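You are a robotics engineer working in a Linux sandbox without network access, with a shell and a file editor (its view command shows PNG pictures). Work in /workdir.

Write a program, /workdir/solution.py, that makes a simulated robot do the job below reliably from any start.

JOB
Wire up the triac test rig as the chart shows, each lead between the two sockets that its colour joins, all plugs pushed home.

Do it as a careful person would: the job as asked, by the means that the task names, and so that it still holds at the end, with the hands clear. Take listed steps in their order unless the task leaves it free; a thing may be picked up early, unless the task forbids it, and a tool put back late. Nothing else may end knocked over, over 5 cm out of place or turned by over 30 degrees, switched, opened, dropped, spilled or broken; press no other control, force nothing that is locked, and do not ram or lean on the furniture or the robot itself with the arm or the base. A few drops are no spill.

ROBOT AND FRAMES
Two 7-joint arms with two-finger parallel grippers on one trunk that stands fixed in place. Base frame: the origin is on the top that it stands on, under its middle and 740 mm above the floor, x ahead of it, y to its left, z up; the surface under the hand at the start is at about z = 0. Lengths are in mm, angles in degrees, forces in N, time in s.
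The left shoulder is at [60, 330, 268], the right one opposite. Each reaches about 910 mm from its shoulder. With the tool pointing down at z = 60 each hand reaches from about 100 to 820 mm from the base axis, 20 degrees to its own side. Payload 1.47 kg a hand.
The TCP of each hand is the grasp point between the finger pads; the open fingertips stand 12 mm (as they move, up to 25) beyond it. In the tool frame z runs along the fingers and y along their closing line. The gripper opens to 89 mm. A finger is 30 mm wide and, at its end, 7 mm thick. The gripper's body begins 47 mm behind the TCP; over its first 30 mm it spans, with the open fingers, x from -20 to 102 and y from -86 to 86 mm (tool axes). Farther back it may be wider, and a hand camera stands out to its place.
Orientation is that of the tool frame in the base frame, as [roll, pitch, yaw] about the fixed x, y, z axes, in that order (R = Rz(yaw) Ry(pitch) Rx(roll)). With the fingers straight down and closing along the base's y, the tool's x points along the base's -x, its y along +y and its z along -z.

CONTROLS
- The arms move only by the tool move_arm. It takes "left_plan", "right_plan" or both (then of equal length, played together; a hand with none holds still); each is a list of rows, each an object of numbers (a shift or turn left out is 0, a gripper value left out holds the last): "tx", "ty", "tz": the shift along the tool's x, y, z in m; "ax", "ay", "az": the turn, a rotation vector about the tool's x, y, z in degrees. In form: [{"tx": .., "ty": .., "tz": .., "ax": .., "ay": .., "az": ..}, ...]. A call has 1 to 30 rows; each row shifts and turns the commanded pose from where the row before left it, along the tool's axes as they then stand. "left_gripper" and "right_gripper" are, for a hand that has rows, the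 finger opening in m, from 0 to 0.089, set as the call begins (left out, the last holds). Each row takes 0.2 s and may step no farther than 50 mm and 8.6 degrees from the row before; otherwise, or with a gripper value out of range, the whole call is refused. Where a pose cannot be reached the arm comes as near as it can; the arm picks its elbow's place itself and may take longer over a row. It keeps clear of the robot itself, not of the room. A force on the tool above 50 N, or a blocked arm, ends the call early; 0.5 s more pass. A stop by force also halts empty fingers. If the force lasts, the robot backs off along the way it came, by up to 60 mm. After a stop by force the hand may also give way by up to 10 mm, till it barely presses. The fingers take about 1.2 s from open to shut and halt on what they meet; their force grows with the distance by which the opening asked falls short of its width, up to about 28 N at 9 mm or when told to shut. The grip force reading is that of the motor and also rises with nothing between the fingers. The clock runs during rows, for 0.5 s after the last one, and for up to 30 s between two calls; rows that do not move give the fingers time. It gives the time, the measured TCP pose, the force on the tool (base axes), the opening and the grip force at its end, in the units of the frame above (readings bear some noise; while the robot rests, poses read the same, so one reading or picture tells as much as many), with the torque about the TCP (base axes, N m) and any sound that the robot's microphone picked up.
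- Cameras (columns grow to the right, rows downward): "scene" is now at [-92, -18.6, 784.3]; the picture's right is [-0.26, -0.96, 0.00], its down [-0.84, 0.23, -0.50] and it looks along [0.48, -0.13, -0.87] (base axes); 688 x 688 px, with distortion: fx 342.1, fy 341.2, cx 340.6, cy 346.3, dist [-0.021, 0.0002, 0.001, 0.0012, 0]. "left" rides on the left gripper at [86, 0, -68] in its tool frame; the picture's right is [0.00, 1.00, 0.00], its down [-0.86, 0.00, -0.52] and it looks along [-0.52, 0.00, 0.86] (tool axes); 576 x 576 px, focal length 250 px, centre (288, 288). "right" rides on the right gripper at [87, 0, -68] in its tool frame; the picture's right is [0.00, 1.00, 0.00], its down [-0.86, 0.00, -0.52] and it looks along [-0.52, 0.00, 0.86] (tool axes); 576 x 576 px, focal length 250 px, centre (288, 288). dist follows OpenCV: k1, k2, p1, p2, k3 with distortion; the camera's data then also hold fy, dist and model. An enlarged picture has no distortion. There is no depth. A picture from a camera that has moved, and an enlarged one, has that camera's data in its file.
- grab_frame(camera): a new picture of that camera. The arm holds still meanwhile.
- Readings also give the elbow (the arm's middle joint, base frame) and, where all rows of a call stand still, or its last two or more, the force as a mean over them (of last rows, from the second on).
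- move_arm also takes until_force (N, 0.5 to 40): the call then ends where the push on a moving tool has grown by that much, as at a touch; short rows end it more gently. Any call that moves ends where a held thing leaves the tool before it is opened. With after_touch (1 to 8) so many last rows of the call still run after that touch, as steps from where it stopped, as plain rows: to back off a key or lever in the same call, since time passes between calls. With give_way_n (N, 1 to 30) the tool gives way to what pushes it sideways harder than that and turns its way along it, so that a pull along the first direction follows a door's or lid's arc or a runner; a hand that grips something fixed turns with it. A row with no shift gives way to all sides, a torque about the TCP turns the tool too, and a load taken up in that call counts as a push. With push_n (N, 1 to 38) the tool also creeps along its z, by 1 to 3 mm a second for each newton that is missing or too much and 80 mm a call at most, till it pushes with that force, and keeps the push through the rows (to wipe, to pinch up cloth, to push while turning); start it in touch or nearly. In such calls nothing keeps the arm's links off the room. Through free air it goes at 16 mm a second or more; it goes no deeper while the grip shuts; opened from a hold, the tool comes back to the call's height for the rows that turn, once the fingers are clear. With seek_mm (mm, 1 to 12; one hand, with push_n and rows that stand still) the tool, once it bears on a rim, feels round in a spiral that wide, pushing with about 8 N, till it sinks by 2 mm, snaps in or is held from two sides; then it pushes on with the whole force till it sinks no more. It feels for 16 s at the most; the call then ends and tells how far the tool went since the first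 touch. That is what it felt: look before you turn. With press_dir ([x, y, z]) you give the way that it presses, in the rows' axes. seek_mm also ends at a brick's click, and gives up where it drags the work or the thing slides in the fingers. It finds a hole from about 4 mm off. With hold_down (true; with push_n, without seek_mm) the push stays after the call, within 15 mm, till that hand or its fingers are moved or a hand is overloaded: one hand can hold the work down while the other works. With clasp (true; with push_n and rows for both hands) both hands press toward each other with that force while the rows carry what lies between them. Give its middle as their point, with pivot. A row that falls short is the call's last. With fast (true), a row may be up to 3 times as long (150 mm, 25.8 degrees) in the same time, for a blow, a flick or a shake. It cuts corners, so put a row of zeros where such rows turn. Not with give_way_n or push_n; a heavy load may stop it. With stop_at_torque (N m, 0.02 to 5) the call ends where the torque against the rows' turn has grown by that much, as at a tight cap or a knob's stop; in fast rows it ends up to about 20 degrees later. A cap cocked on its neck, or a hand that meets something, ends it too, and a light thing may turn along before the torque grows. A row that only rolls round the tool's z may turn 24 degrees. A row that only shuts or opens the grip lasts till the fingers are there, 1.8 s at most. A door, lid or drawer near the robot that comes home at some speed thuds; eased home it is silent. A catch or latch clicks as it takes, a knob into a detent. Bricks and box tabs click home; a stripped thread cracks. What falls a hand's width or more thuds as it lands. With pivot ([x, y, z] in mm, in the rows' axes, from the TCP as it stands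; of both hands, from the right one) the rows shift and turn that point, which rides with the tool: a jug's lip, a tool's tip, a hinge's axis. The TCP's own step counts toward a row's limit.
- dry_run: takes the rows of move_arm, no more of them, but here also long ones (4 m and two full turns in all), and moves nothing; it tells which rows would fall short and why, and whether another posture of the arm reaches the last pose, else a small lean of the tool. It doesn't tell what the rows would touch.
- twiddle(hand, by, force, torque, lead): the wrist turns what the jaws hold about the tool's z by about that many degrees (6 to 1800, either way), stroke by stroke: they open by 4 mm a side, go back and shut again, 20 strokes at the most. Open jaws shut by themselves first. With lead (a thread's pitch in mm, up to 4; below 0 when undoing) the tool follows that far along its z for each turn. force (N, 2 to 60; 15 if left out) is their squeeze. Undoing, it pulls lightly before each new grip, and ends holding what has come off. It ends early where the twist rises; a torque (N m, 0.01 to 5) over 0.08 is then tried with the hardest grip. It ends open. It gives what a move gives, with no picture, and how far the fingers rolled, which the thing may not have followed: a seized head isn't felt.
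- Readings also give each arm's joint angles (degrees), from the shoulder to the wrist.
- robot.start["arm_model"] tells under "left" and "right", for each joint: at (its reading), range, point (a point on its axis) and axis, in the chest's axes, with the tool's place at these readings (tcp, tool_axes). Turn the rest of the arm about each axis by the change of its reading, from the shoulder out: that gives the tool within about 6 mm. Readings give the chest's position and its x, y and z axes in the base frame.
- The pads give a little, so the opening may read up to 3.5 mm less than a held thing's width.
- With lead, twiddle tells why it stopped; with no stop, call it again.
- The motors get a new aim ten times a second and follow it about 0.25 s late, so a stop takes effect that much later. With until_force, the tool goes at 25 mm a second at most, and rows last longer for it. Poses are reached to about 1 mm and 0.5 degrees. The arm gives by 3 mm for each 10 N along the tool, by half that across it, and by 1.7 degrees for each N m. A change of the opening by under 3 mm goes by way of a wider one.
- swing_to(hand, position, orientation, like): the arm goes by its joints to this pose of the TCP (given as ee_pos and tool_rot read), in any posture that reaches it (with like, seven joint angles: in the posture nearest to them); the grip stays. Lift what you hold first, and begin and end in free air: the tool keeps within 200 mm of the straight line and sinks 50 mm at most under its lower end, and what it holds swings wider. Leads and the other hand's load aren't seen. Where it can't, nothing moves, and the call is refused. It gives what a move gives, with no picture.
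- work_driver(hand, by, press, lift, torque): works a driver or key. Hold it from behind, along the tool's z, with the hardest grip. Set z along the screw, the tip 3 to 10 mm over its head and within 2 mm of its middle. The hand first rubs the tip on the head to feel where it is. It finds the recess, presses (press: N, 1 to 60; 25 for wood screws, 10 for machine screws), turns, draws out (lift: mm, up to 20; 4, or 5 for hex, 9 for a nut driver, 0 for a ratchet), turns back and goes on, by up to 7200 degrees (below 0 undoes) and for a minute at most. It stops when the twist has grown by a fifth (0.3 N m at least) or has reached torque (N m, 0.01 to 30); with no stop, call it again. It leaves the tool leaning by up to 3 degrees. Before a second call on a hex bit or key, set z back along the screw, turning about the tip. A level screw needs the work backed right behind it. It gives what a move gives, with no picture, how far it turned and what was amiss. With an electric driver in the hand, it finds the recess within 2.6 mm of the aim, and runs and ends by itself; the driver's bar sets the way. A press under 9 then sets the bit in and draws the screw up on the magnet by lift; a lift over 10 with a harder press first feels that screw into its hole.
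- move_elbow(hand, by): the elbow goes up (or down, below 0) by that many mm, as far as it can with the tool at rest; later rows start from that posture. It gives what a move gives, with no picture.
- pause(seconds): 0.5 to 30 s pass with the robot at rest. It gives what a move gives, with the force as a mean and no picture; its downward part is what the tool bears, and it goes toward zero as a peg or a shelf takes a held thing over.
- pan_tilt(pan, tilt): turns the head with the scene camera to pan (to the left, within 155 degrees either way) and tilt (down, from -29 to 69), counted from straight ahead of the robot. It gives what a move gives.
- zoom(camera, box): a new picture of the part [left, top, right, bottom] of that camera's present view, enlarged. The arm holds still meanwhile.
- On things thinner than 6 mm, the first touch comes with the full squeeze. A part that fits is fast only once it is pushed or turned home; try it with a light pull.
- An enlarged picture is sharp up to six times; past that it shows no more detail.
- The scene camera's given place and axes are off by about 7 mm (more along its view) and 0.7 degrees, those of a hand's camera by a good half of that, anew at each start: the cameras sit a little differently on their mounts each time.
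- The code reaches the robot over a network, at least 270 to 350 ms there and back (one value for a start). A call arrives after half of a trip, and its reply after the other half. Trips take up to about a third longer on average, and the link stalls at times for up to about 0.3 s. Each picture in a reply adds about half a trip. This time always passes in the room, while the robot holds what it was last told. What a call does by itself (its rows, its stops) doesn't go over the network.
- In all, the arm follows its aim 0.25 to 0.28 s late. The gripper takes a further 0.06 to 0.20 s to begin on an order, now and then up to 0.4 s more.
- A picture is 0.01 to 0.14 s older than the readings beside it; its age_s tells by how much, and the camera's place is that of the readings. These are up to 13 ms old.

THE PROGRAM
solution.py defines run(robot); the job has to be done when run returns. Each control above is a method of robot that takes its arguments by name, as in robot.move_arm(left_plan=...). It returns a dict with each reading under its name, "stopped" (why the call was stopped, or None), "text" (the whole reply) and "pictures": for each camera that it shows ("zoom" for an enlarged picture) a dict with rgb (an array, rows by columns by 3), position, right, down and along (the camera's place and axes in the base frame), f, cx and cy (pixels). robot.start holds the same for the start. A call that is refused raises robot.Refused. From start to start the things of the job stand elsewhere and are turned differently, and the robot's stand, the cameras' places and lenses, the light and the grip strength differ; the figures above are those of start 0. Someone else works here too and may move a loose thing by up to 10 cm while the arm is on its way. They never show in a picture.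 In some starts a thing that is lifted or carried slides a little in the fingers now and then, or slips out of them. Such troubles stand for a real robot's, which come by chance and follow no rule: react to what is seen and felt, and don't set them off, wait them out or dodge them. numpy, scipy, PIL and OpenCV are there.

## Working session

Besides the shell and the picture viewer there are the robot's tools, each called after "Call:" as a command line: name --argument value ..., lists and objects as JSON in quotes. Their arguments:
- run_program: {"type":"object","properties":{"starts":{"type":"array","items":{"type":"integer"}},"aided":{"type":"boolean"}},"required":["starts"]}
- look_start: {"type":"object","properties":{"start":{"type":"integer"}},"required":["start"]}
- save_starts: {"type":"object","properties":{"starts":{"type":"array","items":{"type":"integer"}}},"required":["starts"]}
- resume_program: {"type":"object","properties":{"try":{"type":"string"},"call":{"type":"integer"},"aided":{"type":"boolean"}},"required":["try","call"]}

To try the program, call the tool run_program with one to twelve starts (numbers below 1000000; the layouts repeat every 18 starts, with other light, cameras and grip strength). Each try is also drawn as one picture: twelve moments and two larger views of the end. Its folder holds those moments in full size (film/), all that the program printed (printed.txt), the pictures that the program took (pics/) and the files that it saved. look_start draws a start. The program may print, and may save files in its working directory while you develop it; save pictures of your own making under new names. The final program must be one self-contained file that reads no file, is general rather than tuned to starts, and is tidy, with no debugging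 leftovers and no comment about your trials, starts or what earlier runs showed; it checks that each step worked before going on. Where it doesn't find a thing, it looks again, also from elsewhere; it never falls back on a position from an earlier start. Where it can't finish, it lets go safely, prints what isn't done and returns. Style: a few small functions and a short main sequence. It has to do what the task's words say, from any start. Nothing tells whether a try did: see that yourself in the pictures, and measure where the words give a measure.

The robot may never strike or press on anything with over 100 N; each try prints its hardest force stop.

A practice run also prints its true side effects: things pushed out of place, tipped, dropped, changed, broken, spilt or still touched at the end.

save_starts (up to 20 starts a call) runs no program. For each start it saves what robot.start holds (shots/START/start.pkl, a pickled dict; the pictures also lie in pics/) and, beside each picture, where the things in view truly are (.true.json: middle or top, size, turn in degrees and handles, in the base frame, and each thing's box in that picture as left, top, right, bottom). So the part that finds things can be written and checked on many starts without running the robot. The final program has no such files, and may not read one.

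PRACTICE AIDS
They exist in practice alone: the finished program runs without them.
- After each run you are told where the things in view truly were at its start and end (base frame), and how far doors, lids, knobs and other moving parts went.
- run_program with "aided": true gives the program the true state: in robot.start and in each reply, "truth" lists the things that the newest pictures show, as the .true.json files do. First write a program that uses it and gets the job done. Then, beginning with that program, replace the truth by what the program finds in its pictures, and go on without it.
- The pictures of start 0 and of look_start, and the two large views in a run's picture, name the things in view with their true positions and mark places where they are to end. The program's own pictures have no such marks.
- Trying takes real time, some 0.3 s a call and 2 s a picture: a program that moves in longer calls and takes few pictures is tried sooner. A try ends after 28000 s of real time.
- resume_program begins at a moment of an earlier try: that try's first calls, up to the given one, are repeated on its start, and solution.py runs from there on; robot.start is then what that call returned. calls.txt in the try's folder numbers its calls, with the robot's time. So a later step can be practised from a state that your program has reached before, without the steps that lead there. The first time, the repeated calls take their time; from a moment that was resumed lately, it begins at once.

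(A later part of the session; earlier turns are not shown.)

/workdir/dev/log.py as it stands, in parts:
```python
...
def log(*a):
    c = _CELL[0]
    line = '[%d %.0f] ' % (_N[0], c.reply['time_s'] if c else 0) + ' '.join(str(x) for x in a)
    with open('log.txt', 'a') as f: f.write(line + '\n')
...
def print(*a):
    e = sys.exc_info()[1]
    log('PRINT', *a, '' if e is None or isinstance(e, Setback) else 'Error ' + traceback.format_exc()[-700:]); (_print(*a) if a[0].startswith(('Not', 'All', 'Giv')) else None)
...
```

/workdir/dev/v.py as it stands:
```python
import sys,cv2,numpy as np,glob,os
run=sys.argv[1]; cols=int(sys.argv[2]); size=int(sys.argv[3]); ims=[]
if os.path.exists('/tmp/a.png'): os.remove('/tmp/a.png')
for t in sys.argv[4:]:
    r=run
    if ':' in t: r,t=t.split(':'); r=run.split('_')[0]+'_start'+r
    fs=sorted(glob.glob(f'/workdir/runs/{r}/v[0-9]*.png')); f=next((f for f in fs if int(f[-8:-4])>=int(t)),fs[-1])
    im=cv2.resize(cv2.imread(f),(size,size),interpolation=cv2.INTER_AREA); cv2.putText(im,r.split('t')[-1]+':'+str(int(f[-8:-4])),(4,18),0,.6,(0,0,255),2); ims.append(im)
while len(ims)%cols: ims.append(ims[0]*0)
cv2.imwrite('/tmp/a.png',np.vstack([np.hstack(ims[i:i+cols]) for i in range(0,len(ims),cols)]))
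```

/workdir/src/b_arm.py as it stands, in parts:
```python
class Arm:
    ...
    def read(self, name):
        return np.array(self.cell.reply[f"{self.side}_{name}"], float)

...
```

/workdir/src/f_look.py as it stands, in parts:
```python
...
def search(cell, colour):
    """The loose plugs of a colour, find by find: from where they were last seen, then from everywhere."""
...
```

View /tmp/a.png

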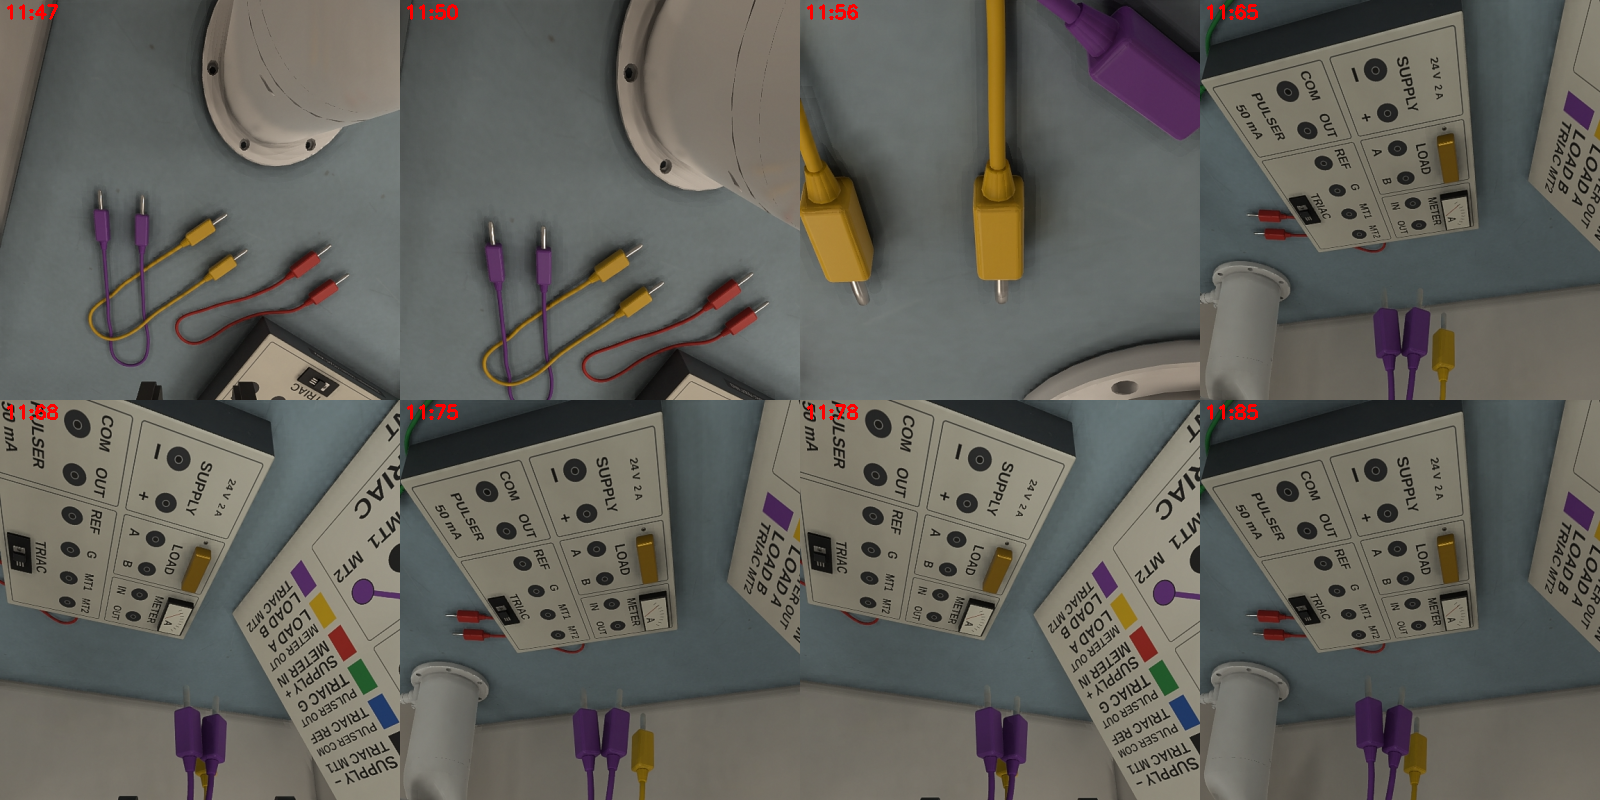

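```bash
cd /workdir; cut -c1-220 runs/035_start3/log.txt | sed -n 6,140p | grep -v glance | head -120; ls runs/035_start3 | grep 'v0.*png' | tr '\n' ' '
```

```text
[42 70] LEAD yellow []
[50 86]   plug yellow [ 295. -361.    6.] h196 crowd 0.00 exp 1.00 ['0047', '0050'] err [-2.3 -1.   0. ] tilt 90/90 yaw 16/16
[50 86]   plug yellow [ 284. -325.    6.] h196 crowd 0.13 exp 1.00 ['0047', '0050'] err [-2.1 -1.9  0. ] tilt 90/90 yaw 16/16
[53 93]   PICK 0.4s right 30 ('[ 295. -361.    6.] h196', 'toolz', [0.42, 0.0, -0.91], 'shift 0 open 26', 'q', array([-72., -19.,  72., 142.,  10.,  68., 153.]))
[58 100]   gripped 12.1 28.1 F [0.3 1.  0.1] match [0.97] moved [-0.8 -1.1  0. ] err [-0.7  1.7  0. ] tilt 90/90 yaw 16/16
[58 100]  CATCH left
[70 142]   hanging [396. -14. 210.] h19 [0.96, 0.8, 0.91] ['0064', '0067', '0070'] err [0.2 0.6 0.9] tilt 10/10 yaw 20/17
[70 142]   plan 0.0s None [396. -14. 210.] h110 awk 4
[73 147]   hanging [396. -14. 210.] h108 [0.91, 0.92, 0.93, 0.92] ['0064', '0067', '0070', '0073'] err [ 0.1 -1.   0.8] tilt 10/10 yaw 18/17
[78 155]   caught pushed 0.0 12.1
[78 155]  HANDOVER right
[81 163]  CATCH right
[91 175]   hanging [408. -14. 223.] h273 [0.95, 0.92, 0.85] ['0085', '0088', '0091'] err [-0.5  0.1  0.5] tilt 24/25 yaw 0/0
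[91 175]   plan 0.0s None [408. -14. 223.] h273 awk 2
[94 180]   hanging [408. -14. 223.] h273 [0.88, 0.9, 0.87, 0.88] ['0085', '0088', '0091', '0094'] err [-0.2  0.1  0.5] tilt 24/25 yaw 0/0
[99 187]   caught pushed 0.0 11.9
[99 187]  PLUGIN
[100 190]    swivel right [ 21.   2. -20.   0.  -2.  -5.   0.] [-0.5  0.1 -0.5]
[100 190]   seats 0.7s bow 50 ['[359. -75.  62.] h108', '[ 374. -188.   62.] h268']
[106 205]   INHAND over left err [0.4 0.1 0.8] tilt 0/1 yaw 18/18 open 12.1 28.0 F [ 0.1  0.8 -0.8]
[108 208]     @touch_down move_ {'until_force': 3} row 4 (left hand): the force on the too [] ('l', array([350., -69., 101.]), array([-0.2, -0.4,  1.4]))
[109 210]     touch [0. 7. 0.] pin out by -0.3
[110 212]     @push_home move_ {'until_force': 3} row 3 (left hand): the force on the too [] ('l', array([357., -68.,  98.]), array([-0.4,  0.9,  0.9]))
[111 214]     @_pr move_ {'push_n': 16, 'give_way_n': 2}  ['heard: snap']
[112 215]     press 16 from [ 0.7 -0.3 13.4] by [ -1.    0.4 -13.8] F [-1.1  0.7  2.2]
[112 215]   PUSH True [-0.2  0.  -0.4] F [-1.1  0.7  2.2] open 12.1
[114 216]   INHAND over right err [2.4 0.5 1. ] tilt 0/1 yaw 88/88 open 11.9 28.1 F [ 0.1  0.  -0.5]
[116 220]     @touch_down move_ {'until_force': 3} row 5 (right hand): the force on the to [] ('r', array([ 380., -196.,   99.]), array([ 0.2, -0.6,  0.1]))
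[117 221]     touch [0. 7. 0.] pin out by -2.5
[118 222]     @push_home move_ {'until_force': 3} row 3 (right hand): the force on the to [] ('r', array([ 375., -195.,   99.]), array([-0.3, -1.5,  1.3]))
[119 230]     @_pr move_ {'push_n': 9, 'seek_mm': 8} row 2 (right hand): it sank and bears a ['touch: [-1.1, -4.2, -11.1]'] ('r', array([ 374., -199.,   87.]), array([0.4, 0.8, 1.3]))
[120 231]     press 9 from [ 1.  -0.1 15.8] by [ -1.   -3.8 -11.4] F [-0.7 -0.3  1.1]
[121 234]     @_pr move_ {'push_n': 16, 'give_way_n': 2}  ['heard: snap']
[122 235]     press 16 from [ 0.  -3.4  4.6] by [ 0.  -0.1 -4.6] F [0.1 0.5 0.8]
[122 235]   PUSH True [-0.1 -3.3  0. ] F [0.1 0.5 0.8] open 11.9
[126 252]  DONE yellow 2 2
[132 274]   PULLUP right
[134 278]     @pull_up move_ {'give_way_n': 2, 'until_force': 30}  ['heard: pop']
[151 320] CHECK 1 yel 1.00|0.0 yel 0.00|None
[151 320] LEAD yellow [2]
[151 320]  MEND yellow
[156 340]   DRAWOUT
[159 342]   PULLUP left
[163 348]     @pull_up move_ {'give_way_n': 2, 'until_force': 30}  ['heard: pop']
[166 362]  CATCH right
[178 390]   hanging [410.   5. 236.] h73 [0.6, 0.69, 0.48] ['0172', '0175', '0178'] err [-2.6  1.6  0.6] tilt 60/59 yaw 87/3
[178 390] PRINT The yellow lead: the plug is not seen to hang still. 
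[180 394]  CATCH right
[192 411]   hanging [410.   6. 236.] h74 [0.61, 0.7, 0.5] ['0186', '0189', '0192'] err [-2.2  1.3  0.2] tilt 61/59 yaw 87/3
[192 411] PRINT The yellow lead: the plug is not seen to hang still. 
[194 416]  CATCH right
[206 433]   hanging [410.   4. 237.] h68 [0.59, 0.57, 0.51] ['0200', '0203', '0206'] err [-3.7  2.3  0.9] tilt 58/59 yaw 84/3
[206 433] PRINT The yellow lead: the plug is not seen to hang still. 
[208 438]  CATCH right
[220 455]   hanging [410.   4. 237.] h68 [0.57, 0.55, 0.46] ['0214', '0217', '0220'] err [-3.7  2.2  1. ] tilt 57/59 yaw 84/3
[220 455] PRINT The yellow lead: the plug is not seen to hang still. 
[222 459]  CATCH right
[234 477]   hanging [398.  -4. 243.] h273 [0.42, 0.39, 0.37] ['0228', '0231', '0234'] err [-10.6   0.1   3. ] tilt 41/58 yaw 8/33
[234 477] PRINT The yellow lead: the plug is not seen to hang still. 
[235 480]  CATCH right
[247 498]   hanging [405.   5. 236.] h77 [0.69, 0.78, 0.78] ['0241', '0244', '0247'] err [-0.7  0.1  0.5] tilt 61/59 yaw 89/3
[248 500]    swivel right [ 20.   5. -14.   1. -10.  -9.   7.] [-0.3  0.1  0.1]
[248 500]   plan 0.1s None [405.   5. 236.] h77 awk 8
[251 505]   hanging [406.   5. 236.] h78 [0.7, 0.85, 0.78, 0.87] ['0241', '0244', '0247', '0251'] err [-0.2  0.1  0.6] tilt 60/59 yaw 0/3
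[256 512]   caught pushed 0.0 11.8
[256 512]  HANDOVER left
[259 521]  CATCH left
[271 545]   hanging [416. -30. 227.] h267 [0.48, 0.49, 0.36] ['0265', '0268', '0271'] err [-8.4  0.   1.8] tilt 46/53 yaw 83/80
[271 545] PRINT The yellow lead: the plug is not seen to hang still. 
[273 549]  CATCH left
[285 573]   hanging [410. -36. 224.] h237 [0.66, 0.91, 0.63] ['0279', '0282', '0285'] err [-2.1  0.   0.9] tilt 52/52 yaw 48/50
[285 573] PRINT The yellow lead: the plug is not seen to hang still. 
[287 577]  PUTASIDE
[295 632]  DONE yellow 0 0
[295 632] LEAD yellow []
[316 670]   plug yellow [243. 135.  12.] h280 crowd 0.13 exp 1.00 ['0313', '0316'] err [-1.5 -0.4  0.2] tilt 73/70 yaw 10/65
[316 670]   settle none yellow [376. 145.   6.] h96 ['0313', '0316']
[319 678]   PICK 0.3s left 41 ('[243. 135.  12.] h280', 'toolz', [0.0, 0.0, -1.0], 'shift 8 open 26', 'q', array([ 66., -11., -10., 146., -10.,  61., -17.]))
[324 685]   gripped 12.3 27.9 F [ 1.  -0.4  0.3] match [0.95] moved [-0.3 -0.8  0. ] err [-0.9 -0.7  0.4] tilt 73/71 yaw 12/76
[324 685]  CATCH right
[336 724]   hanging [379.  32. 248.] h31 [0.94, 0.93, 0.94] ['0330', '0333', '0336'] err [-0.2 -0.7 -0.1] tilt 51/50 yaw 11/21
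[336 724]   plan 0.1s None [379.  32. 248.] h31 awk 0
[339 730]   hanging [379.  32. 248.] h32 [0.88, 0.92, 0.83, 0.91] ['0330', '0333', '0336', '0339'] err [-0.4 -0.4  0.5] tilt 50/50 yaw 15/21
[344 738]   caught pushed 0.0 12.0
[344 738]  HANDOVER left
[347 746]  CATCH left
[357 759]   hanging [441. -40. 235.] h201 [0.92, 0.94, 0.85] ['0351', '0354', '0357'] err [-0.9 -1.1  1. ] tilt 48/47 yaw 83/9
[357 759]   plan 0.0s None [441. -40. 235.] h201 awk 2
[360 764]   hanging [441. -40. 235.] h201 [0.92, 0.93, 0.83, 0.91] ['0351', '0354', '0357', '0360'] err [-0.5 -1.5  0.7] tilt 47/47 yaw 82/9
[363 768] PRINT The yellow lead: the plug is not between the fingers. 
[365 772]  CATCH left
[377 797]   hanging [445. -20. 231.] h230 [0.84, 0.9, 0.72] ['0371', '0374', '0377'] err [-1.4 -1.4  0.8] tilt 48/48 yaw 29/38
[377 797]   plan 0.0s None [445. -20. 231.] h230 awk 9
[380 803]   hanging [445. -20. 231.] h228 [0.88, 0.91, 0.76, 0.88] ['0371', '0374', '0377', '0380'] err [-1.  -1.5  0.9] tilt 48/48 yaw 27/38
[383 807] PRINT The yellow lead: the plug is not between the fingers. 
[385 811]  CATCH left
[396 833]   hanging [444. -25. 230.] h227 [0.88, 0.91, 0.68] ['0390', '0393', '0396'] err [-1.1 -1.   0.4] tilt 48/48 yaw 24/37
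[396 833]   plan 0.0s None [444. -25. 230.] h227 awk 8
[399 839]   hanging [444. -25. 229.] h227 [0.87, 0.89, 0.75, 0.84] ['0390', '0393', '0396', '0399'] err [-0.8 -1.1  0.4] tilt 48/48 yaw 24/37
[402 843] PRINT The yellow lead: the plug is not between the fingers. 
[404 848]  CATCH left
[415 870]   hanging [443. -28. 228.] h227 [0.88, 0.9, 0.69] ['0409', '0412', '0415'] err [-0.7 -1.5  0.4] tilt 49/49 yaw 25/36
[415 870]   plan 0.0s None [443. -28. 228.] h227 awk 8
[418 876]   hanging [443. -28. 228.] h226 [0.87, 0.89, 0.76, 0.87] ['0409', '0412', '0415', '0418'] err [-0.6 -1.5  0.5] tilt 48/49 yaw 24/36
[421 880] PRINT The yellow lead: the plug is not between the fingers. 
[423 884]  CATCH left
[435 908]   hanging [437. -37. 229.] h200 [0.91, 0.94, 0.87] ['0429', '0432', '0435'] err [-0.7 -1.3  0.5] tilt 47/46 yaw 87/9
[435 908]   plan 0.0s None [437. -37. 229.] h200 awk 2
[438 914]   hanging [437. -38. 229.] h200 [0.93, 0.95, 0.84, 0.91] ['0429', '0432', '0435', '0438'] err [-0.5 -1.5  0.4] tilt 47/46 yaw 84/9
[441 918] PRINT The yellow lead: the plug is not between the fingers. 
[443 922]  CATCH left
[455 946]   hanging [436. -43. 229.] h200 [0.91, 0.94, 0.86] ['0449', '0452', '0455'] err [-0.9 -1.6  0.8] tilt 48/47 yaw 85/8
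[455 946]   plan 0.1s None [436. -43. 229.] h200 awk 2
[458 951]   hanging [436. -43. 229.] h199 [0.93, 0.94, 0.84, 0.9] ['0449', '0452', '0455', '0458'] err [-0.7 -1.7  0.8] tilt 47/47 yaw 82/8
[461 955] PRINT The yellow lead: the plug is not between the fingers. 
[463 959]  CATCH left
[475 983]   hanging [420. -53. 229.] h172 [0.97, 0.93, 0.94] ['0469', '0472', '0475'] err [-0.4 -1.2  1.3] tilt 47/46 yaw 60/69
[475 983]   plan 0.5s 30 [400. -15. 220.] h202 awk 2
[485 999]   hanging [402. -23. 222.] h200 [0.91, 0.92, 0.87] ['0479', '0482', '0485'] err [-2.5 -1.   0.6] tilt 47/47 yaw 85/8
[485 999]   plan 0.0s None [402. -23. 222.] h200 awk 2
v0007.png v0010.png v0013.png v0016.png v0019.png v0022.png v0025.png v0029.png v0032.png v0035.png v0038.png v0041.png v0047.png v0050.png v0055.png v0064.png v0067.png v0070.png v0073.png v0076.png v0085.png v0088.png v0091.png v0094.png v0097.png v0106.png v0114.png v0146.png v0150.png v0159.png v0161.png v0172.png v0175.png v0178.png v0186.png v0189.png v0192.png v0200.png v0203.png v0206.png v0214.png v0217.png v0220.png v0228.png v0231.png v0234.png v0241.png v0244.png v0247.png v0251.png v0254.png v0265.png v0268.png v0271.png v0279.png v0282.png v0285.png v0300.png v0303.png v0306.png v0310.png v0313.png v0316.png v0321.png v0330.png v0333.png v0336.png v0339.png v0342.png v0351.png v0354.png v0357.png v0360.png v0363.png v0371.png v0374.png v0377.png v0380.png v0383.png v0390.png v0393.png v0396.png v0399.png v0402.png v0409.png v0412.png v0415.png v0418.png v0421.png v0429.png v0432.png v0435.png v0438.png v0441.png v0449.png v0452.png v0455.png v0458.png v0461.png v0469.png v0472.png v0475.png v0479.png v0482.png v0485.png v0488.png v0491.png v0507.png v0510.png v0515.png v0524.png v0527.png v0534.png v0537.png 
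```

```bash
cd /workdir; cat dev/t_side.py; cat dev/lib.py
```

```text
exec(open('/workdir/dev/t_plan0.py').read().split("if __name__")[0])
def setq(c,arm,q):
    p=arm.links(q)[1]; s=arm.side
    c.reply={**c.reply,s+'_joint angles':q,s+'_ee_pos':p.at,s+'_tool_rot':Rotation.from_matrix(p.axes).as_euler('xyz',True)}
for s in eval(sys.argv[1]):
    c,V=fake_cell(s)
    for a in c.arms: setq(c,a,REST[a.side])
    vs=[V['rightz0'],V['rightz1']]; note_floor(c,vs)
    for col in ('red','yellow'):
        ps=[lying(c,col,vs,h) for h in plug_spots(vs[0],col,plug_pose([280,-380,6.],0),260) if vs[1].sees(h.at+CROSS).all()]
        ps=[p for p in ps if p and p.clear]; out=[]
        for p in ps:
            bend=sum((o.pose.at-p.pose.at)@p.pose.axes[:,1] for o in ps); arm=c.right if bend<0 else c.left
            G=sorted(grasps(c,p),key=first_item)
            def best(arm):
                for cost,pick in G:
                    g=compose(pick.plug,pick.hold); way=[shifted(backed(g,90),70*Z),backed(g,90),g,*hoisting(g)]
                    if cost<180 and any(True for _ in islice(arm.entries(way,pick.opening),1)): return '%.0f(l%.0f)'%(cost,np.degrees(np.arcsin(pick.hold.axes[0,2])))
            out.append('%s %s exp %.2f R:%s %s'%('GOOD' if bend<0 else 'bad ',p.pose.at.round(),p.exposure,best(c.right),'' if bend<0 or p.pose.at[1]<-300 else 'L:%s'%best(c.left)))
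        print(s,col,' | '.join(sorted(out)),flush=True)
import sys,time,glob,pickle; sys.path.insert(0,'/workdir/dev')
exec(''.join(open(f).read() for f in sorted(glob.glob('/workdir/src/*.py'))))
np.set_printoptions(precision=1,suppress=True,linewidth=170)
def load(f): return pickle.load(open(f,'rb'))
def tile(ims,cols,out='/tmp/a.png',size=None):
    ims=[np.clip(i,0,255).astype(np.uint8) for i in ims]; ims=[np.dstack([i]*3) if i.ndim==2 else i for i in ims]
    if size: ims=[cv2.resize(i,None,fx=size/max(i.shape[:2]),fy=size/max(i.shape[:2]),interpolation=cv2.INTER_AREA) for i in ims]
    h=max(i.shape[0] for i in ims); w=max(i.shape[1] for i in ims)
    ims=[np.pad(i,((0,h-i.shape[0]),(0,w-i.shape[1]),(0,0))) for i in ims]
    while len(ims)%cols: ims.append(np.zeros_like(ims[0]))
    cv2.imwrite(out,np.vstack([np.hstack(ims[i:i+cols]) for i in range(0,len(ims),cols)])[...,::-1])
def data(s): return load(f'/workdir/runs/{"012" if s<9 else "013"}_start{s}/data.pkl')
def calibrated(s):
    D=data(s); hv=View(D['head'][0],on_hand=False)
    hs=see_sockets(hv,np.array([380.,-160,PANEL]),(220,320),1.0); rig=compose(rows_pose(hs),Pose(-SOCKETS.mean(0),np.eye(3)))
    S=[(v,see_sockets(v,rig.at,(110,150),.5)) for v in (View(D['cal%d'%k][0]) for k in range(3))]
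    lf,rig=calibrate(S,rig,False)
    hf,_=calibrate([(hv,hs)],rig,True)
    v=View(D['calr'][0]); rf,_=calibrate([(v,see_sockets(v,rig.at,(110,150),.5))],rig,True)
    V={k:View(p,hf if k.startswith('head') else rf if k.startswith(('right','calr')) else lf,not k.startswith('head')) for k,(p,_) in D.items()}
    W={c:np.median(V[c].colours(sheet(rig.at,X,Y,(60,100),4)),(0,1)) for c in('cal0','calr','head')}
    for k,v in V.items(): v.white=W['head' if k.startswith('head') else 'calr' if k.startswith(('right','calr')) else 'cal0']
    return D,V,rig,(lf,rf,hf)
def true_plugs(s):
    import json
    T={}
    D=data(s); lists=[r.get('truth',[]) for _,r in D.values()]+[json.load(open(f'/workdir/shots/{s}/pics/000_{c}.true.json'))['things'] for c in('scene','left','right')]
    for l in lists:
        for t in l:
            if t['name'].endswith(' plug'):
                a=np.radians(t['yaw']+270); T[tuple(np.round(np.array(t['centre'])[:2]/6))]=(t['name'].split()[0],np.array(t['centre']),np.array([np.cos(a),np.sin(a),0]),t['tilt'])
    return list(T.values())
def lview(run,n):
    import os
    while not os.path.exists(f'/workdir/runs/{run}/v{n:04d}.png'): n+=1
    pic,fix,white,spot,truth=load(f'/workdir/runs/{run}/v{n:04d}.pkl'); pic['rgb']=cv2.imread(f'/workdir/runs/{run}/v{n:04d}.png')[...,::-1].copy()
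    v=View(pic,fix,white=white); v.spot,v.truth,v.tag=spot,truth,'%04d'%n; return v
def overlay(v,colour,pose,half=36):
    ray=unit(pose.at-v.at); side=unit(np.cross(ray,Z)); pts=sheet(pose.at,np.cross(side,ray),-side,(half,half),.2)
    im=v.colours(pts)*1.4; g=outside(pose,v.at,unit(pts-v.at).reshape(-1,3)).reshape(im.shape[:2]); m=np.dstack([v.like(colour,pts)*255]*3)
    for i in (im,m): i[np.abs(g)<.1]=(255,0,255)
    return np.vstack([im,m])
```

```bash
cd /workdir; python dev/v.py 035_start3 4 400 172 175 178 271 357 360 363 383 441 491 524 527
```

```text
(no output)
```

View /tmp/a.png

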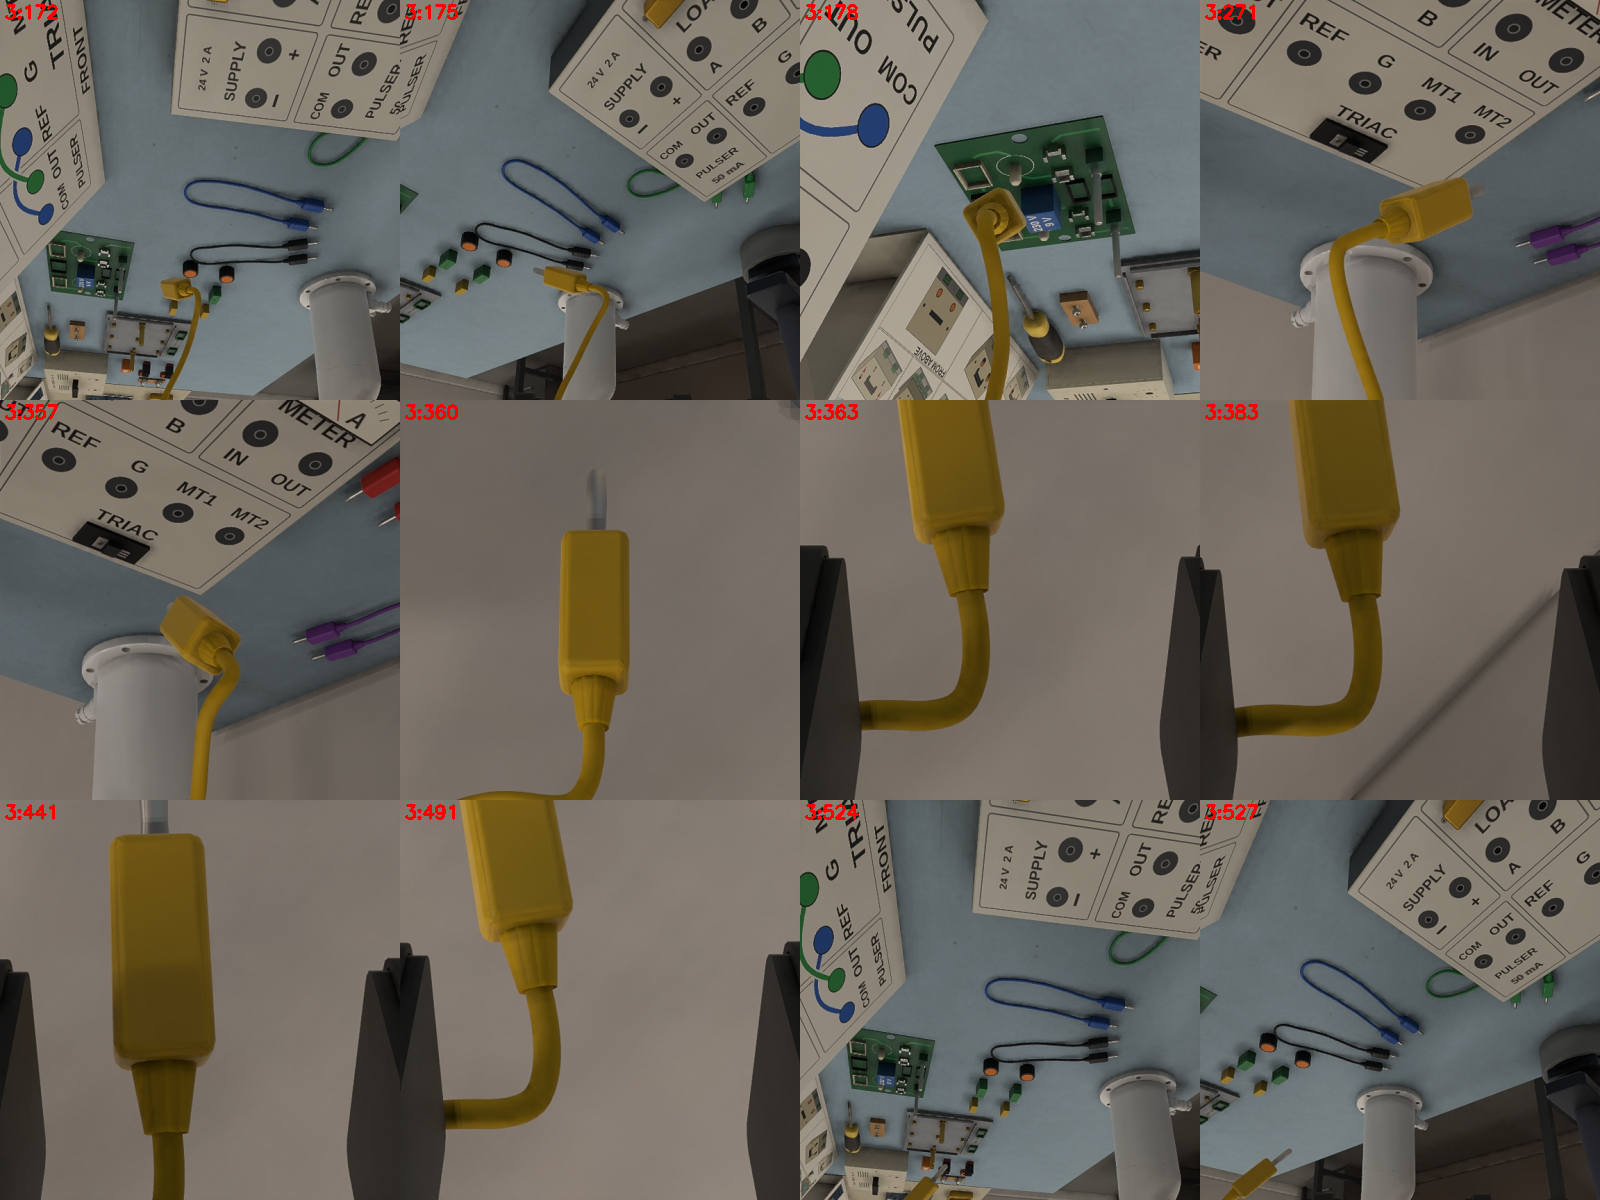

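```bash
cd /workdir; sed -i "s/'' if bend<0 or p.pose.at\[1\]<-300 else/'' if bend<0 else/" dev/t_side.py; time python dev/t_side.py "range(18)" 2>&1 | tail -40
```

```text
0 red GOOD [ 199. -314.    6.] exp 1.00 R:4(l25)  | bad  [ 199. -276.    6.] exp 1.00 R:5(l25) L:None
0 yellow GOOD [ 261. -430.    6.] exp 0.36 R:9(l25)  | bad  [ 255. -392.    6.] exp 0.67 R:7(l25) L:None
1 red GOOD [ 278. -287.    6.] exp 0.53 R:14(l25)  | bad  [ 263. -252.    6.] exp 0.41 R:None L:None
1 yellow GOOD [ 170. -325.    6.] exp 0.65 R:24(l58)  | bad  [ 156. -289.    6.] exp 0.40 R:33(l58) L:None
2 red 
2 yellow GOOD [ 213. -380.    6.] exp 1.00 R:4(l25)  | bad  [ 211. -342.    6.] exp 1.00 R:7(l25) L:57(l44)
3 red bad  [ 368. -306.    7.] exp 0.33 R:11(l25) L:None
3 yellow GOOD [ 294. -362.    6.] exp 0.48 R:8(l25)  | bad  [ 284. -326.    6.] exp 1.00 R:6(l25) L:None
4 red bad  [ 203. -300.    6.] exp 0.55 R:28(l23) L:None
4 yellow GOOD [ 276. -431.    6.] exp 0.96 R:10(l25)  | bad  [ 258. -397.    6.] exp 0.96 R:8(l25) L:54(l35)
5 red bad  [ 190. -253.    6.] exp 0.45 R:28(l23) L:53(l42)
5 yellow GOOD [ 207. -415.    6.] exp 1.00 R:4(l25)  | bad  [ 201. -377.    6.] exp 1.00 R:4(l25) L:None
6 red GOOD [ 221. -270.    6.] exp 0.55 R:8(l25)  | bad  [ 212. -233.    6.] exp 0.36 R:30(l23) L:None
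6 yellow GOOD [ 204. -364.    6.] exp 1.00 R:10(l45)  | bad  [ 186. -331.    6.] exp 1.00 R:11(l45) L:None
7 red GOOD [ 259. -284.    6.] exp 1.00 R:24(l23)  | bad  [ 243. -250.    6.] exp 1.00 R:24(l23) L:44(l20)
7 yellow GOOD [ 184. -359.    6.] exp 1.00 R:4(l25)  | bad  [ 188. -321.    6.] exp 1.00 R:5(l25) L:None
8 red 
8 yellow GOOD [ 300. -363.    6.] exp 0.33 R:15(l25)  | bad  [ 309. -326.    6.] exp 0.38 R:1(l0) L:None
9 red GOOD [ 162. -364.    6.] exp 1.00 R:54(l53)  | bad  [ 178. -329.    6.] exp 1.00 R:None L:None
9 yellow GOOD [ 247. -451.    6.] exp 0.68 R:9(l25)  | bad  [ 240. -413.    6.] exp 0.15 R:16(l25) L:None
10 red GOOD [ 360. -303.    6.] exp 0.36 R:0(l0)  | bad  [ 348. -267.    6.] exp 0.39 R:0(l0) L:None
10 yellow GOOD [ 208. -322.    6.] exp 1.00 R:4(l25)  | bad  [ 232. -292.    6.] exp 1.00 R:4(l25) L:None
11 red 
11 yellow GOOD [ 194. -328.    6.] exp 0.35 R:9(l25)  | bad  [ 212. -291.    6.] exp 0.63 R:7(l25) L:None
12 red GOOD [ 281. -302.    6.] exp 1.00 R:None  | bad  [ 280. -263.    6.] exp 1.00 R:24(l23) L:None
12 yellow GOOD [ 164. -311.    6.] exp 1.00 R:14(l58)  | bad  [ 159. -273.    6.] exp 1.00 R:None L:None
13 red bad  [ 181. -241.    6.] exp 1.00 R:32(l23) L:None
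13 yellow GOOD [ 240. -340.    6.] exp 1.00 R:4(l25)  | bad  [ 229. -304.    6.] exp 1.00 R:6(l25) L:52(l35)
14 red GOOD [ 339. -296.    6.] exp 0.40 R:0(l0)  | bad  [ 347. -259.    6.] exp 0.40 R:0(l0) L:None
14 yellow GOOD [ 205. -378.    6.] exp 1.00 R:4(l25)  | bad  [ 204. -340.    6.] exp 1.00 R:4(l25) L:54(l44)
15 red bad  [ 190. -391.    6.] exp 0.39 R:49(l20) L:None
15 yellow GOOD [ 171. -497.    6.] exp 1.00 R:10(l45)  | bad  [ 147. -468.    6.] exp 1.00 R:10(l45) L:None
16 red GOOD [ 227. -284.    6.] exp 1.00 R:4(l25)  | bad  [ 215. -248.    6.] exp 1.00 R:25(l23) L:59(l35)
16 yellow GOOD [ 384. -350.    8.] exp 0.30 R:0(l0)  | bad  [ 376. -313.    6.] exp 0.31 R:2(l0) L:None
17 red GOOD [ 267. -295.    6.] exp 1.00 R:10(l25)  | bad  [ 258. -258.    6.] exp 1.00 R:None L:None
17 yellow GOOD [ 189. -345.    6.] exp 1.00 R:4(l25)  | bad  [ 186. -307.    6.] exp 1.00 R:6(l25) L:None
real	2m0.220s
user	2m6.681s
sys	0m0.555s
```

```bash
cd /workdir; for d in $(ls -d runs/02[2-9]* runs/03[01]* | sort -V); do [ -f $d/log.txt ] || continue; echo "$(basename $d) $(grep ' LEAD' $d/log.txt | awk '{printf "%s ", substr($4,1,3)}') | shove $(grep -c 'MEND shove' $d/log.txt) pop $(grep -c 'heard:.*pop' $d/log.txt) slip $(grep -c -E 'slipped|left the' $d/log.txt) notake $(grep -c 'that a hand can take' $d/log.txt) setb $(grep -c 'PRINT The' $d/log.txt) pullup $(grep -c PULLUP $d/log.txt) $(tail -1 $d/log.txt | cut -c1-50)"; done
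```

```text
022_start0 red yel blu gre yel pur  | shove 0 pop 2 slip 4 notake 1 setb 9 pullup 0 [736 1805] CAP
022_start1 red yel blu gre pur bla  | shove 0 pop 0 slip 0 notake 0 setb 0 pullup 0 [603 1420] PRINT All leads are plugged in. 
022_start6 red yel blu red yel yel gre bla pur  | shove 0 pop 0 slip 0 notake 0 setb 2 pullup 0 [687 1675] PRINT All leads are plugged in. 
022_start8 red yel blu gre bla pur blu  | shove 0 pop 3 slip 0 notake 0 setb 5 pullup 0 [774 1805] CAP
022_start9 red yel yel blu gre bla blu pur yel  | shove 0 pop 2 slip 1 notake 0 setb 6 pullup 0 [758 1802] CAP
022_start10 red yel blu gre red bla pur  | shove 0 pop 0 slip 0 notake 0 setb 1 pullup 0 [646 1574] PRINT All leads are plugged in. 
022_start11 red yel blu blu red gre pur  | shove 0 pop 2 slip 0 notake 0 setb 20 pullup 0 [782 1802] CAP
022_start12 red yel blu blu gre red red bla pur yel yel  | shove 0 pop 0 slip 0 notake 0 setb 1 pullup 0 [707 1804] CAP
022_start13 red yel blu gre pur bla gre red red pur  | shove 0 pop 2 slip 0 notake 0 setb 0 pullup 0 [729 1802] CAP
022_start15 red  | shove 0 pop 0 slip 1 notake 0 setb 1 pullup 0 [55 117] PRINT The red lead: the lead is caught or
022_start16 red yel blu gre red red pur bla  | shove 0 pop 0 slip 1 notake 0 setb 5 pullup 0 [723 1741] PRINT All leads are plugged in. 
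022_start17 red yel blu gre red red yel pur yel bla  | shove 0 pop 0 slip 0 notake 0 setb 1 pullup 0 [695 1678] PRINT Not done: the yellow lead. 
024_start38 red  | shove 0 pop 0 slip 0 notake 0 setb 1 pullup 0 [141 304] CAP
024_start40 red yel  | shove 0 pop 0 slip 0 notake 0 setb 0 pullup 0 [142 301] CAP
025_start54 red yel blu gre bla pur  | shove 0 pop 0 slip 0 notake 0 setb 2 pullup 0 [600 1324] PRINT All leads are plugged in. 
025_start55 red yel blu gre bla pur  | shove 0 pop 0 slip 0 notake 0 setb 2 pullup 0 [614 1390] PRINT All leads are plugged in. 
025_start56 red yel blu gre bla pur  | shove 0 pop 1 slip 0 notake 0 setb 1 pullup 2 [615 1369] PRINT All leads are plugged in. 
025_start57 red yel blu gre bla pur  | shove 0 pop 0 slip 0 notake 0 setb 2 pullup 1 [638 1421] PRINT All leads are plugged in. 
025_start58 red yel blu gre bla pur  | shove 0 pop 0 slip 0 notake 0 setb 0 pullup 3 [606 1345] PRINT All leads are plugged in. 
025_start59 red yel blu gre bla pur  | shove 0 pop 0 slip 0 notake 0 setb 1 pullup 0 [580 1319] PRINT All leads are plugged in. 
025_start61 red yel blu gre bla pur  | shove 0 pop 0 slip 0 notake 0 setb 1 pullup 0 [569 1291] PRINT All leads are plugged in. 
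025_start62 red yel blu gre bla pur  | shove 0 pop 0 slip 0 notake 0 setb 0 pullup 1 [590 1346] PRINT All leads are plugged in. 
025_start65 red yel blu gre bla pur pur  | shove 0 pop 0 slip 0 notake 0 setb 8 pullup 0 [692 1622] PRINT All leads are plugged in. 
025_start68 red yel blu gre bla pur  | shove 0 pop 0 slip 0 notake 0 setb 2 pullup 0 [577 1333] PRINT All leads are plugged in. 
025_start69 red yel blu gre bla pur  | shove 0 pop 0 slip 0 notake 0 setb 1 pullup 0 [587 1378] PRINT All leads are plugged in. 
025_start70 red yel blu gre bla pur  | shove 0 pop 0 slip 0 notake 0 setb 0 pullup 0 [564 1301] PRINT All leads are plugged in. 
026_start72 red yel blu gre bla pur  | shove 0 pop 1 slip 0 notake 0 setb 3 pullup 1 [690 1597] PRINT All leads are plugged in. 
026_start75 red yel blu  | shove 0 pop 1 slip 0 notake 0 setb 1 pullup 9 
026_start76 red yel blu gre gre  | shove 0 pop 0 slip 0 notake 8 setb 9 pullup 0 [1303 3000] CAP
026_start78 red yel blu gre bla pur pur pur  | shove 0 pop 0 slip 0 notake 13 setb 17 pullup 1 [1354 3001] CAP
026_start81 red yel  | shove 0 pop 0 slip 0 notake 0 setb 1 pullup 2 
026_start82 red yel blu  | shove 0 pop 0 slip 0 notake 0 setb 1 pullup 2 
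026_start83 red yel blu gre bla pur pur  | shove 0 pop 4 slip 0 notake 0 setb 13 pullup 17 [1094 2464] PRINT All leads are plugged in. 
026_start84 red yel blu gre bla bla pur  | shove 0 pop 3 slip 0 notake 0 setb 10 pullup 9 [921 2011] PRINT All leads are plugged in. 
026_start85 red yel red  | shove 0 pop 2 slip 0 notake 0 setb 9 pullup 65 [1361 3004] CAP
026_start87 red yel blu blu gre  | shove 0 pop 0 slip 0 notake 13 setb 14 pullup 2 
026_start88 red yel blu blu  | shove 0 pop 0 slip 0 notake 12 setb 13 pullup 0 [1388 3004] CAP
026_start89 red yel blu gre bla pur  | shove 0 pop 1 slip 0 notake 0 setb 6 pullup 1 [786 1742] PRINT All leads are plugged in. 
027_start83  | shove 0 pop 0 slip 0 notake 0 setb 0 pullup 0 [46 1110] swept [0.  0.7 0.7] [ 26.8 -19.6  16.3] 
028_start57  | shove 0 pop 0 slip 0 notake 0 setb 0 pullup 0 [20 241] d3 plugs [-1.3 -0.6 40.3] mid [(array([-4
029_start57  | shove 0 pop 0 slip 0 notake 0 setb 0 pullup 0 [27 271] RESULT plugs [ -1.   -0.9 120.6] mid [arr
030_start57  | shove 0 pop 0 slip 0 notake 0 setb 0 pullup 0 [31 252] h57 s-20 b0 plugs [ -0.1   0.4 214.6] mid
031_start90 red yel blu gre bla pur  | shove 0 pop 0 slip 0 notake 0 setb 1 pullup 0 [578 1381] PRINT All leads are plugged in. 
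031_start91 red yel blu gre bla pur  | shove 0 pop 0 slip 0 notake 0 setb 0 pullup 0 [569 1278] PRINT All leads are plugged in. 
031_start95 red yel blu gre bla pur  | shove 0 pop 0 slip 0 notake 0 setb 2 pullup 7 [704 1578] PRINT All leads are plugged in. 
031_start101 red yel blu gre bla pur  | shove 0 pop 0 slip 0 notake 0 setb 5 pullup 3 [719 1564] PRINT All leads are plugged in. 
031_start105 red red yel yel blu blu  | shove 0 pop 0 slip 1 notake 0 setb 36 pullup 0 [860 2602] CAP
031_start106 red yel blu gre bla pur  | shove 0 pop 0 slip 0 notake 0 setb 0 pullup 0 [554 1257] PRINT All leads are plugged in. 
```

```bash
cd /workdir; python - <<'E'
import glob,re
rows=[]
for d in glob.glob('runs/02[2-6]*')+glob.glob('runs/031*'):
    try: L=open(d+'/log.txt').read().split('\n')
    except: continue
    s=int(d.split('start')[1]); out=[]
    for col in ('red','yellow'):
        o=[]; on=False
        for l in L:
            if 'LEAD '+col in l: on=True
            if on and ('  plug '+col in l or '  heap '+col in l or 'settle none '+col in l):
                m=re.search(r'(plug|heap|none) \w+ \[(.*?)\] h(\d+)(?: crowd \S+ exp (\S+))?',l); o.append('%s(%s)%s'%(m[1][0],','.join(x.rstrip('.') for x in m[2].split()[:2]),m[4] or ''))
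            if on and 'PICK' in l and 'None' not in l: o.append('-> '+re.search(r"(left|right).*?\[(.*?)\].*toolz', \[(.*?),",l).expand(r'\1 \2 \3')); break
        out.append(col[0]+': '+' '.join(o))
    rows.append((s%18,s,' | '.join(out)))
for r in sorted(rows): print(*r[:2],re.sub(' +',' ',r[2]))
E
```

```text
0 0 r: p(198,-315) p(198,-277) -> right 198. -315. 6. 0.42 | y: p(262,-431) p(255,-393) -> right 262. -431. 6. 0.42
0 54 r: p(198,-314)1.00 p(198,-276)1.00 -> right 198. -314. 6. 0.42 | y: p(262,-430)0.34 p(256,-392)0.69 -> right 256. -392. 6. 0.42
0 72 r: p(199,-314)1.00 p(199,-276)1.00 -> right 199. -314. 6. 0.42 | y: p(264,-430)0.34 p(257,-392)0.68 -> right 257. -392. 6. 0.42
0 90 r: p(197,-313)1.00 p(196,-275)1.00 -> right 197. -313. 6. 0.42 | y: p(260,-429)0.34 p(254,-391)0.67 -> right 254. -391. 6. 0.42
1 1 r: p(264,-251) p(278,-286) -> right 278. -286. 6. 0.42 | y: p(170,-323) p(156,-288) -> right 170. -323. 6. 0.85
1 55 r: p(264,-252)0.43 p(278,-287)0.52 -> right 278. -287. 6. 0.42 | y: p(170,-325)1.00 p(156,-290)1.00 -> right 170. -325. 6. 0.85
1 91 r: p(263,-251)0.45 p(278,-287)0.52 -> right 278. -287. 6. 0.42 | y: p(170,-324)1.00 p(157,-289)1.00 -> right 170. -324. 6. 0.85
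2 38 r: p(406,-302)1.00 p(393,-266)1.00 -> right 406. -302. 6. -0.32 | y: 
2 56 r: p(408,-301)1.00 p(395,-266)1.00 n(450,-209) -> right 408. -301. 6. -0.32 | y: p(215,-379)0.97 p(213,-341)0.97 -> right 215. -379. 6. 0.42
3 57 r: p(368,-268)1.00 p(368,-306)1.00 -> right 368. -268. 6. 0.0 | y: p(294,-361)0.97 p(284,-325)0.97 -> right 294. -361. 6. 0.42
3 75 r: p(368,-268)1.00 p(368,-307)1.00 -> right 368. -307. 6. 0.0 | y: p(294,-361)0.94 p(284,-325)0.94 -> right 294. -361. 6. 0.42
4 40 r: p(204,-298)1.00 p(199,-260)1.00 -> right 204. -298. 6. 0.4 | y: p(258,-395)1.00 p(276,-429)1.00 -> right 258. -395. 6. 0.42
4 58 r: p(204,-299)0.60 p(199,-261)0.58 n(293,-287) -> right 204. -299. 6. 0.4 | y: p(258,-397)0.97 p(276,-430)0.97 -> right 258. -397. 6. 0.42
4 76 r: p(203,-299)0.66 p(199,-261)0.61 -> right 203. -299. 6. 0.4 | y: p(257,-397)1.00 p(275,-431)1.00 -> right 257. -397. 6. 0.42
5 59 r: p(171,-221)0.53 p(190,-254)0.52 -> right 171. -221. 6. 0.4 | y: p(207,-415)0.45 p(201,-378)0.45 -> right 207. -415. 6. 0.42
5 95 r: p(172,-218)0.44 p(191,-251)0.42 -> right 191. -251. 6. 0.4 | y: p(208,-413)0.99 p(202,-375)0.99 -> right 208. -413. 6. 0.42
6 6 r: p(220,-270) p(212,-233) -> right 220. -270. 6. 0.42 | y: p(203,-364) p(186,-331) -> right 203. -364. 6. 0.71
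6 78 r: p(221,-270)0.52 p(212,-232)0.37 -> right 221. -270. 6. 0.42 | y: p(204,-363)0.98 p(186,-330)0.98 -> right 204. -363. 6. 0.71
7 61 r: p(259,-283)1.00 p(243,-249)1.00 -> right 259. -283. 6. 0.4 | y: p(183,-357)0.99 p(187,-320)0.98 -> right 187. -320. 6. 0.42
8 8 r: p(162,-205) p(186,-176) -> right 186. -176. 6. 0.4 | y: p(309,-325) p(299,-363) -> right 309. -325. 6. 0.0
8 62 r: p(163,-206)1.00 p(187,-176)1.00 -> right 187. -176. 6. 0.4 | y: p(310,-326)0.31 p(300,-364)0.31 -> right 310. -326. 6. 0.0
9 9 r: p(163,-363) p(180,-329) -> right 163. -363. 6. 0.8 | y: p(241,-413) p(248,-450) -> right 241. -413. 6. 0.42
9 81 r: p(163,-364)1.00 p(180,-330)1.00 -> right 163. -364. 6. 0.8 | y: p(242,-414)0.93 p(249,-451)0.93 -> right 242. -414. 6. 0.42
10 10 r: p(360,-303) p(349,-267) -> right 360. -303. 6. 0.0 | y: p(208,-322) p(232,-292) -> right 208. -322. 6. 0.42
10 82 r: p(359,-303)1.00 p(348,-266)1.00 -> right 359. -303. 6. 0.0 | y: p(207,-321)1.00 p(231,-291)1.00 -> right 207. -321. 6. 0.42
11 11 r: p(167,-220) p(180,-184) -> right 180. -184. 6. 0.42 | y: p(194,-327) p(212,-291) -> right 194. -327. 6. 0.42
11 65 r: p(180,-184)1.00 p(167,-220)1.00 -> right 180. -184. 6. 0.42 | y: p(193,-327)0.33 p(211,-291)0.67 -> right 211. -291. 6. 0.42
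11 83 r: p(182,-184)1.00 p(169,-220)1.00 -> right 182. -184. 6. 0.42 | y: p(195,-328)0.32 p(213,-291)0.66 -> right 213. -291. 6. 0.42
11 101 r: p(168,-220)1.00 p(181,-184)1.00 -> right 181. -184. 6. 0.42 | y: p(195,-327)0.31 p(213,-291)0.65 -> right 213. -291. 6. 0.42
12 12 r: p(280,-263) p(280,-301) -> right 280. -263. 6. 0.42 | y: p(163,-310) p(159,-273) -> right 163. -310. 6. 0.85
12 84 r: p(281,-263)1.00 p(281,-302)1.00 -> right 281. -263. 6. 0.4 | y: p(164,-311)1.00 p(160,-273)1.00 -> right 164. -311. 6. 0.85
13 13 r: p(166,-205) p(183,-239) -> right 183. -239. 6. 0.4 | y: p(241,-338) p(230,-302) -> right 241. -338. 6. 0.42
13 85 r: p(166,-207)1.00 p(182,-241)1.00 -> right 182. -241. 6. 0.4 | y: p(241,-340)0.92 p(229,-304)0.92 -> right 241. -340. 6. 0.42
14 68 r: p(338,-295)1.00 p(347,-258)1.00 -> right 338. -295. 6. 0.0 | y: p(204,-377)0.96 p(203,-339)0.95 -> right 204. -377. 6. 0.42
15 15 r: p(167,-360) p(190,-390) -> right 190. -390. 6. 0.35 | y: 
15 69 r: p(167,-360)0.45 p(191,-390)0.36 -> right 191. -390. 6. 0.35 | y: p(148,-467)0.99 p(172,-496)0.99 -> right 172. -496. 6. 0.71
15 87 r: p(167,-359)0.45 p(191,-389)0.36 -> right 191. -389. 6. 0.35 | y: p(147,-466)0.95 p(171,-495)0.95 -> right 171. -495. 6. 0.71
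15 105 r: p(168,-360)0.44 p(191,-390)0.36 -> right 168. -360. 6. 0.66 | y: p(147,-467)0.41 p(172,-496)0.41 -> right 172. -496. 6. 0.71
16 16 r: p(228,-284) p(215,-248) -> right 228. -284. 6. 0.42 | y: p(386,-351) p(377,-314) -> right 386. -351. 6. 0.0
16 70 r: p(228,-283)1.00 p(216,-247)1.00 -> right 228. -283. 6. 0.42 | y: p(385,-350)0.99 p(377,-313)0.99 -> right 385. -350. 6. 0.0
16 88 r: p(228,-283)1.00 p(215,-247)1.00 -> right 228. -283. 6. 0.42 | y: p(385,-349)1.00 p(376,-312)1.00 -> right 385. -349. 6. 0.0
16 106 r: p(227,-283)1.00 p(215,-248)1.00 -> right 227. -283. 6. 0.42 | y: p(384,-351)0.97 p(375,-314)0.97 -> right 384. -351. 6. 0.0
17 17 r: p(258,-257) p(268,-294) -> right 268. -294. 6. 0.42 | y: p(188,-344) p(185,-306) -> right 188. -344. 6. 0.42
17 89 r: p(258,-257)0.58 p(267,-294)0.59 -> right 267. -294. 6. 0.42 | y: p(189,-344)0.93 p(185,-306)0.93 -> right 189. -344. 6. 0.42
```

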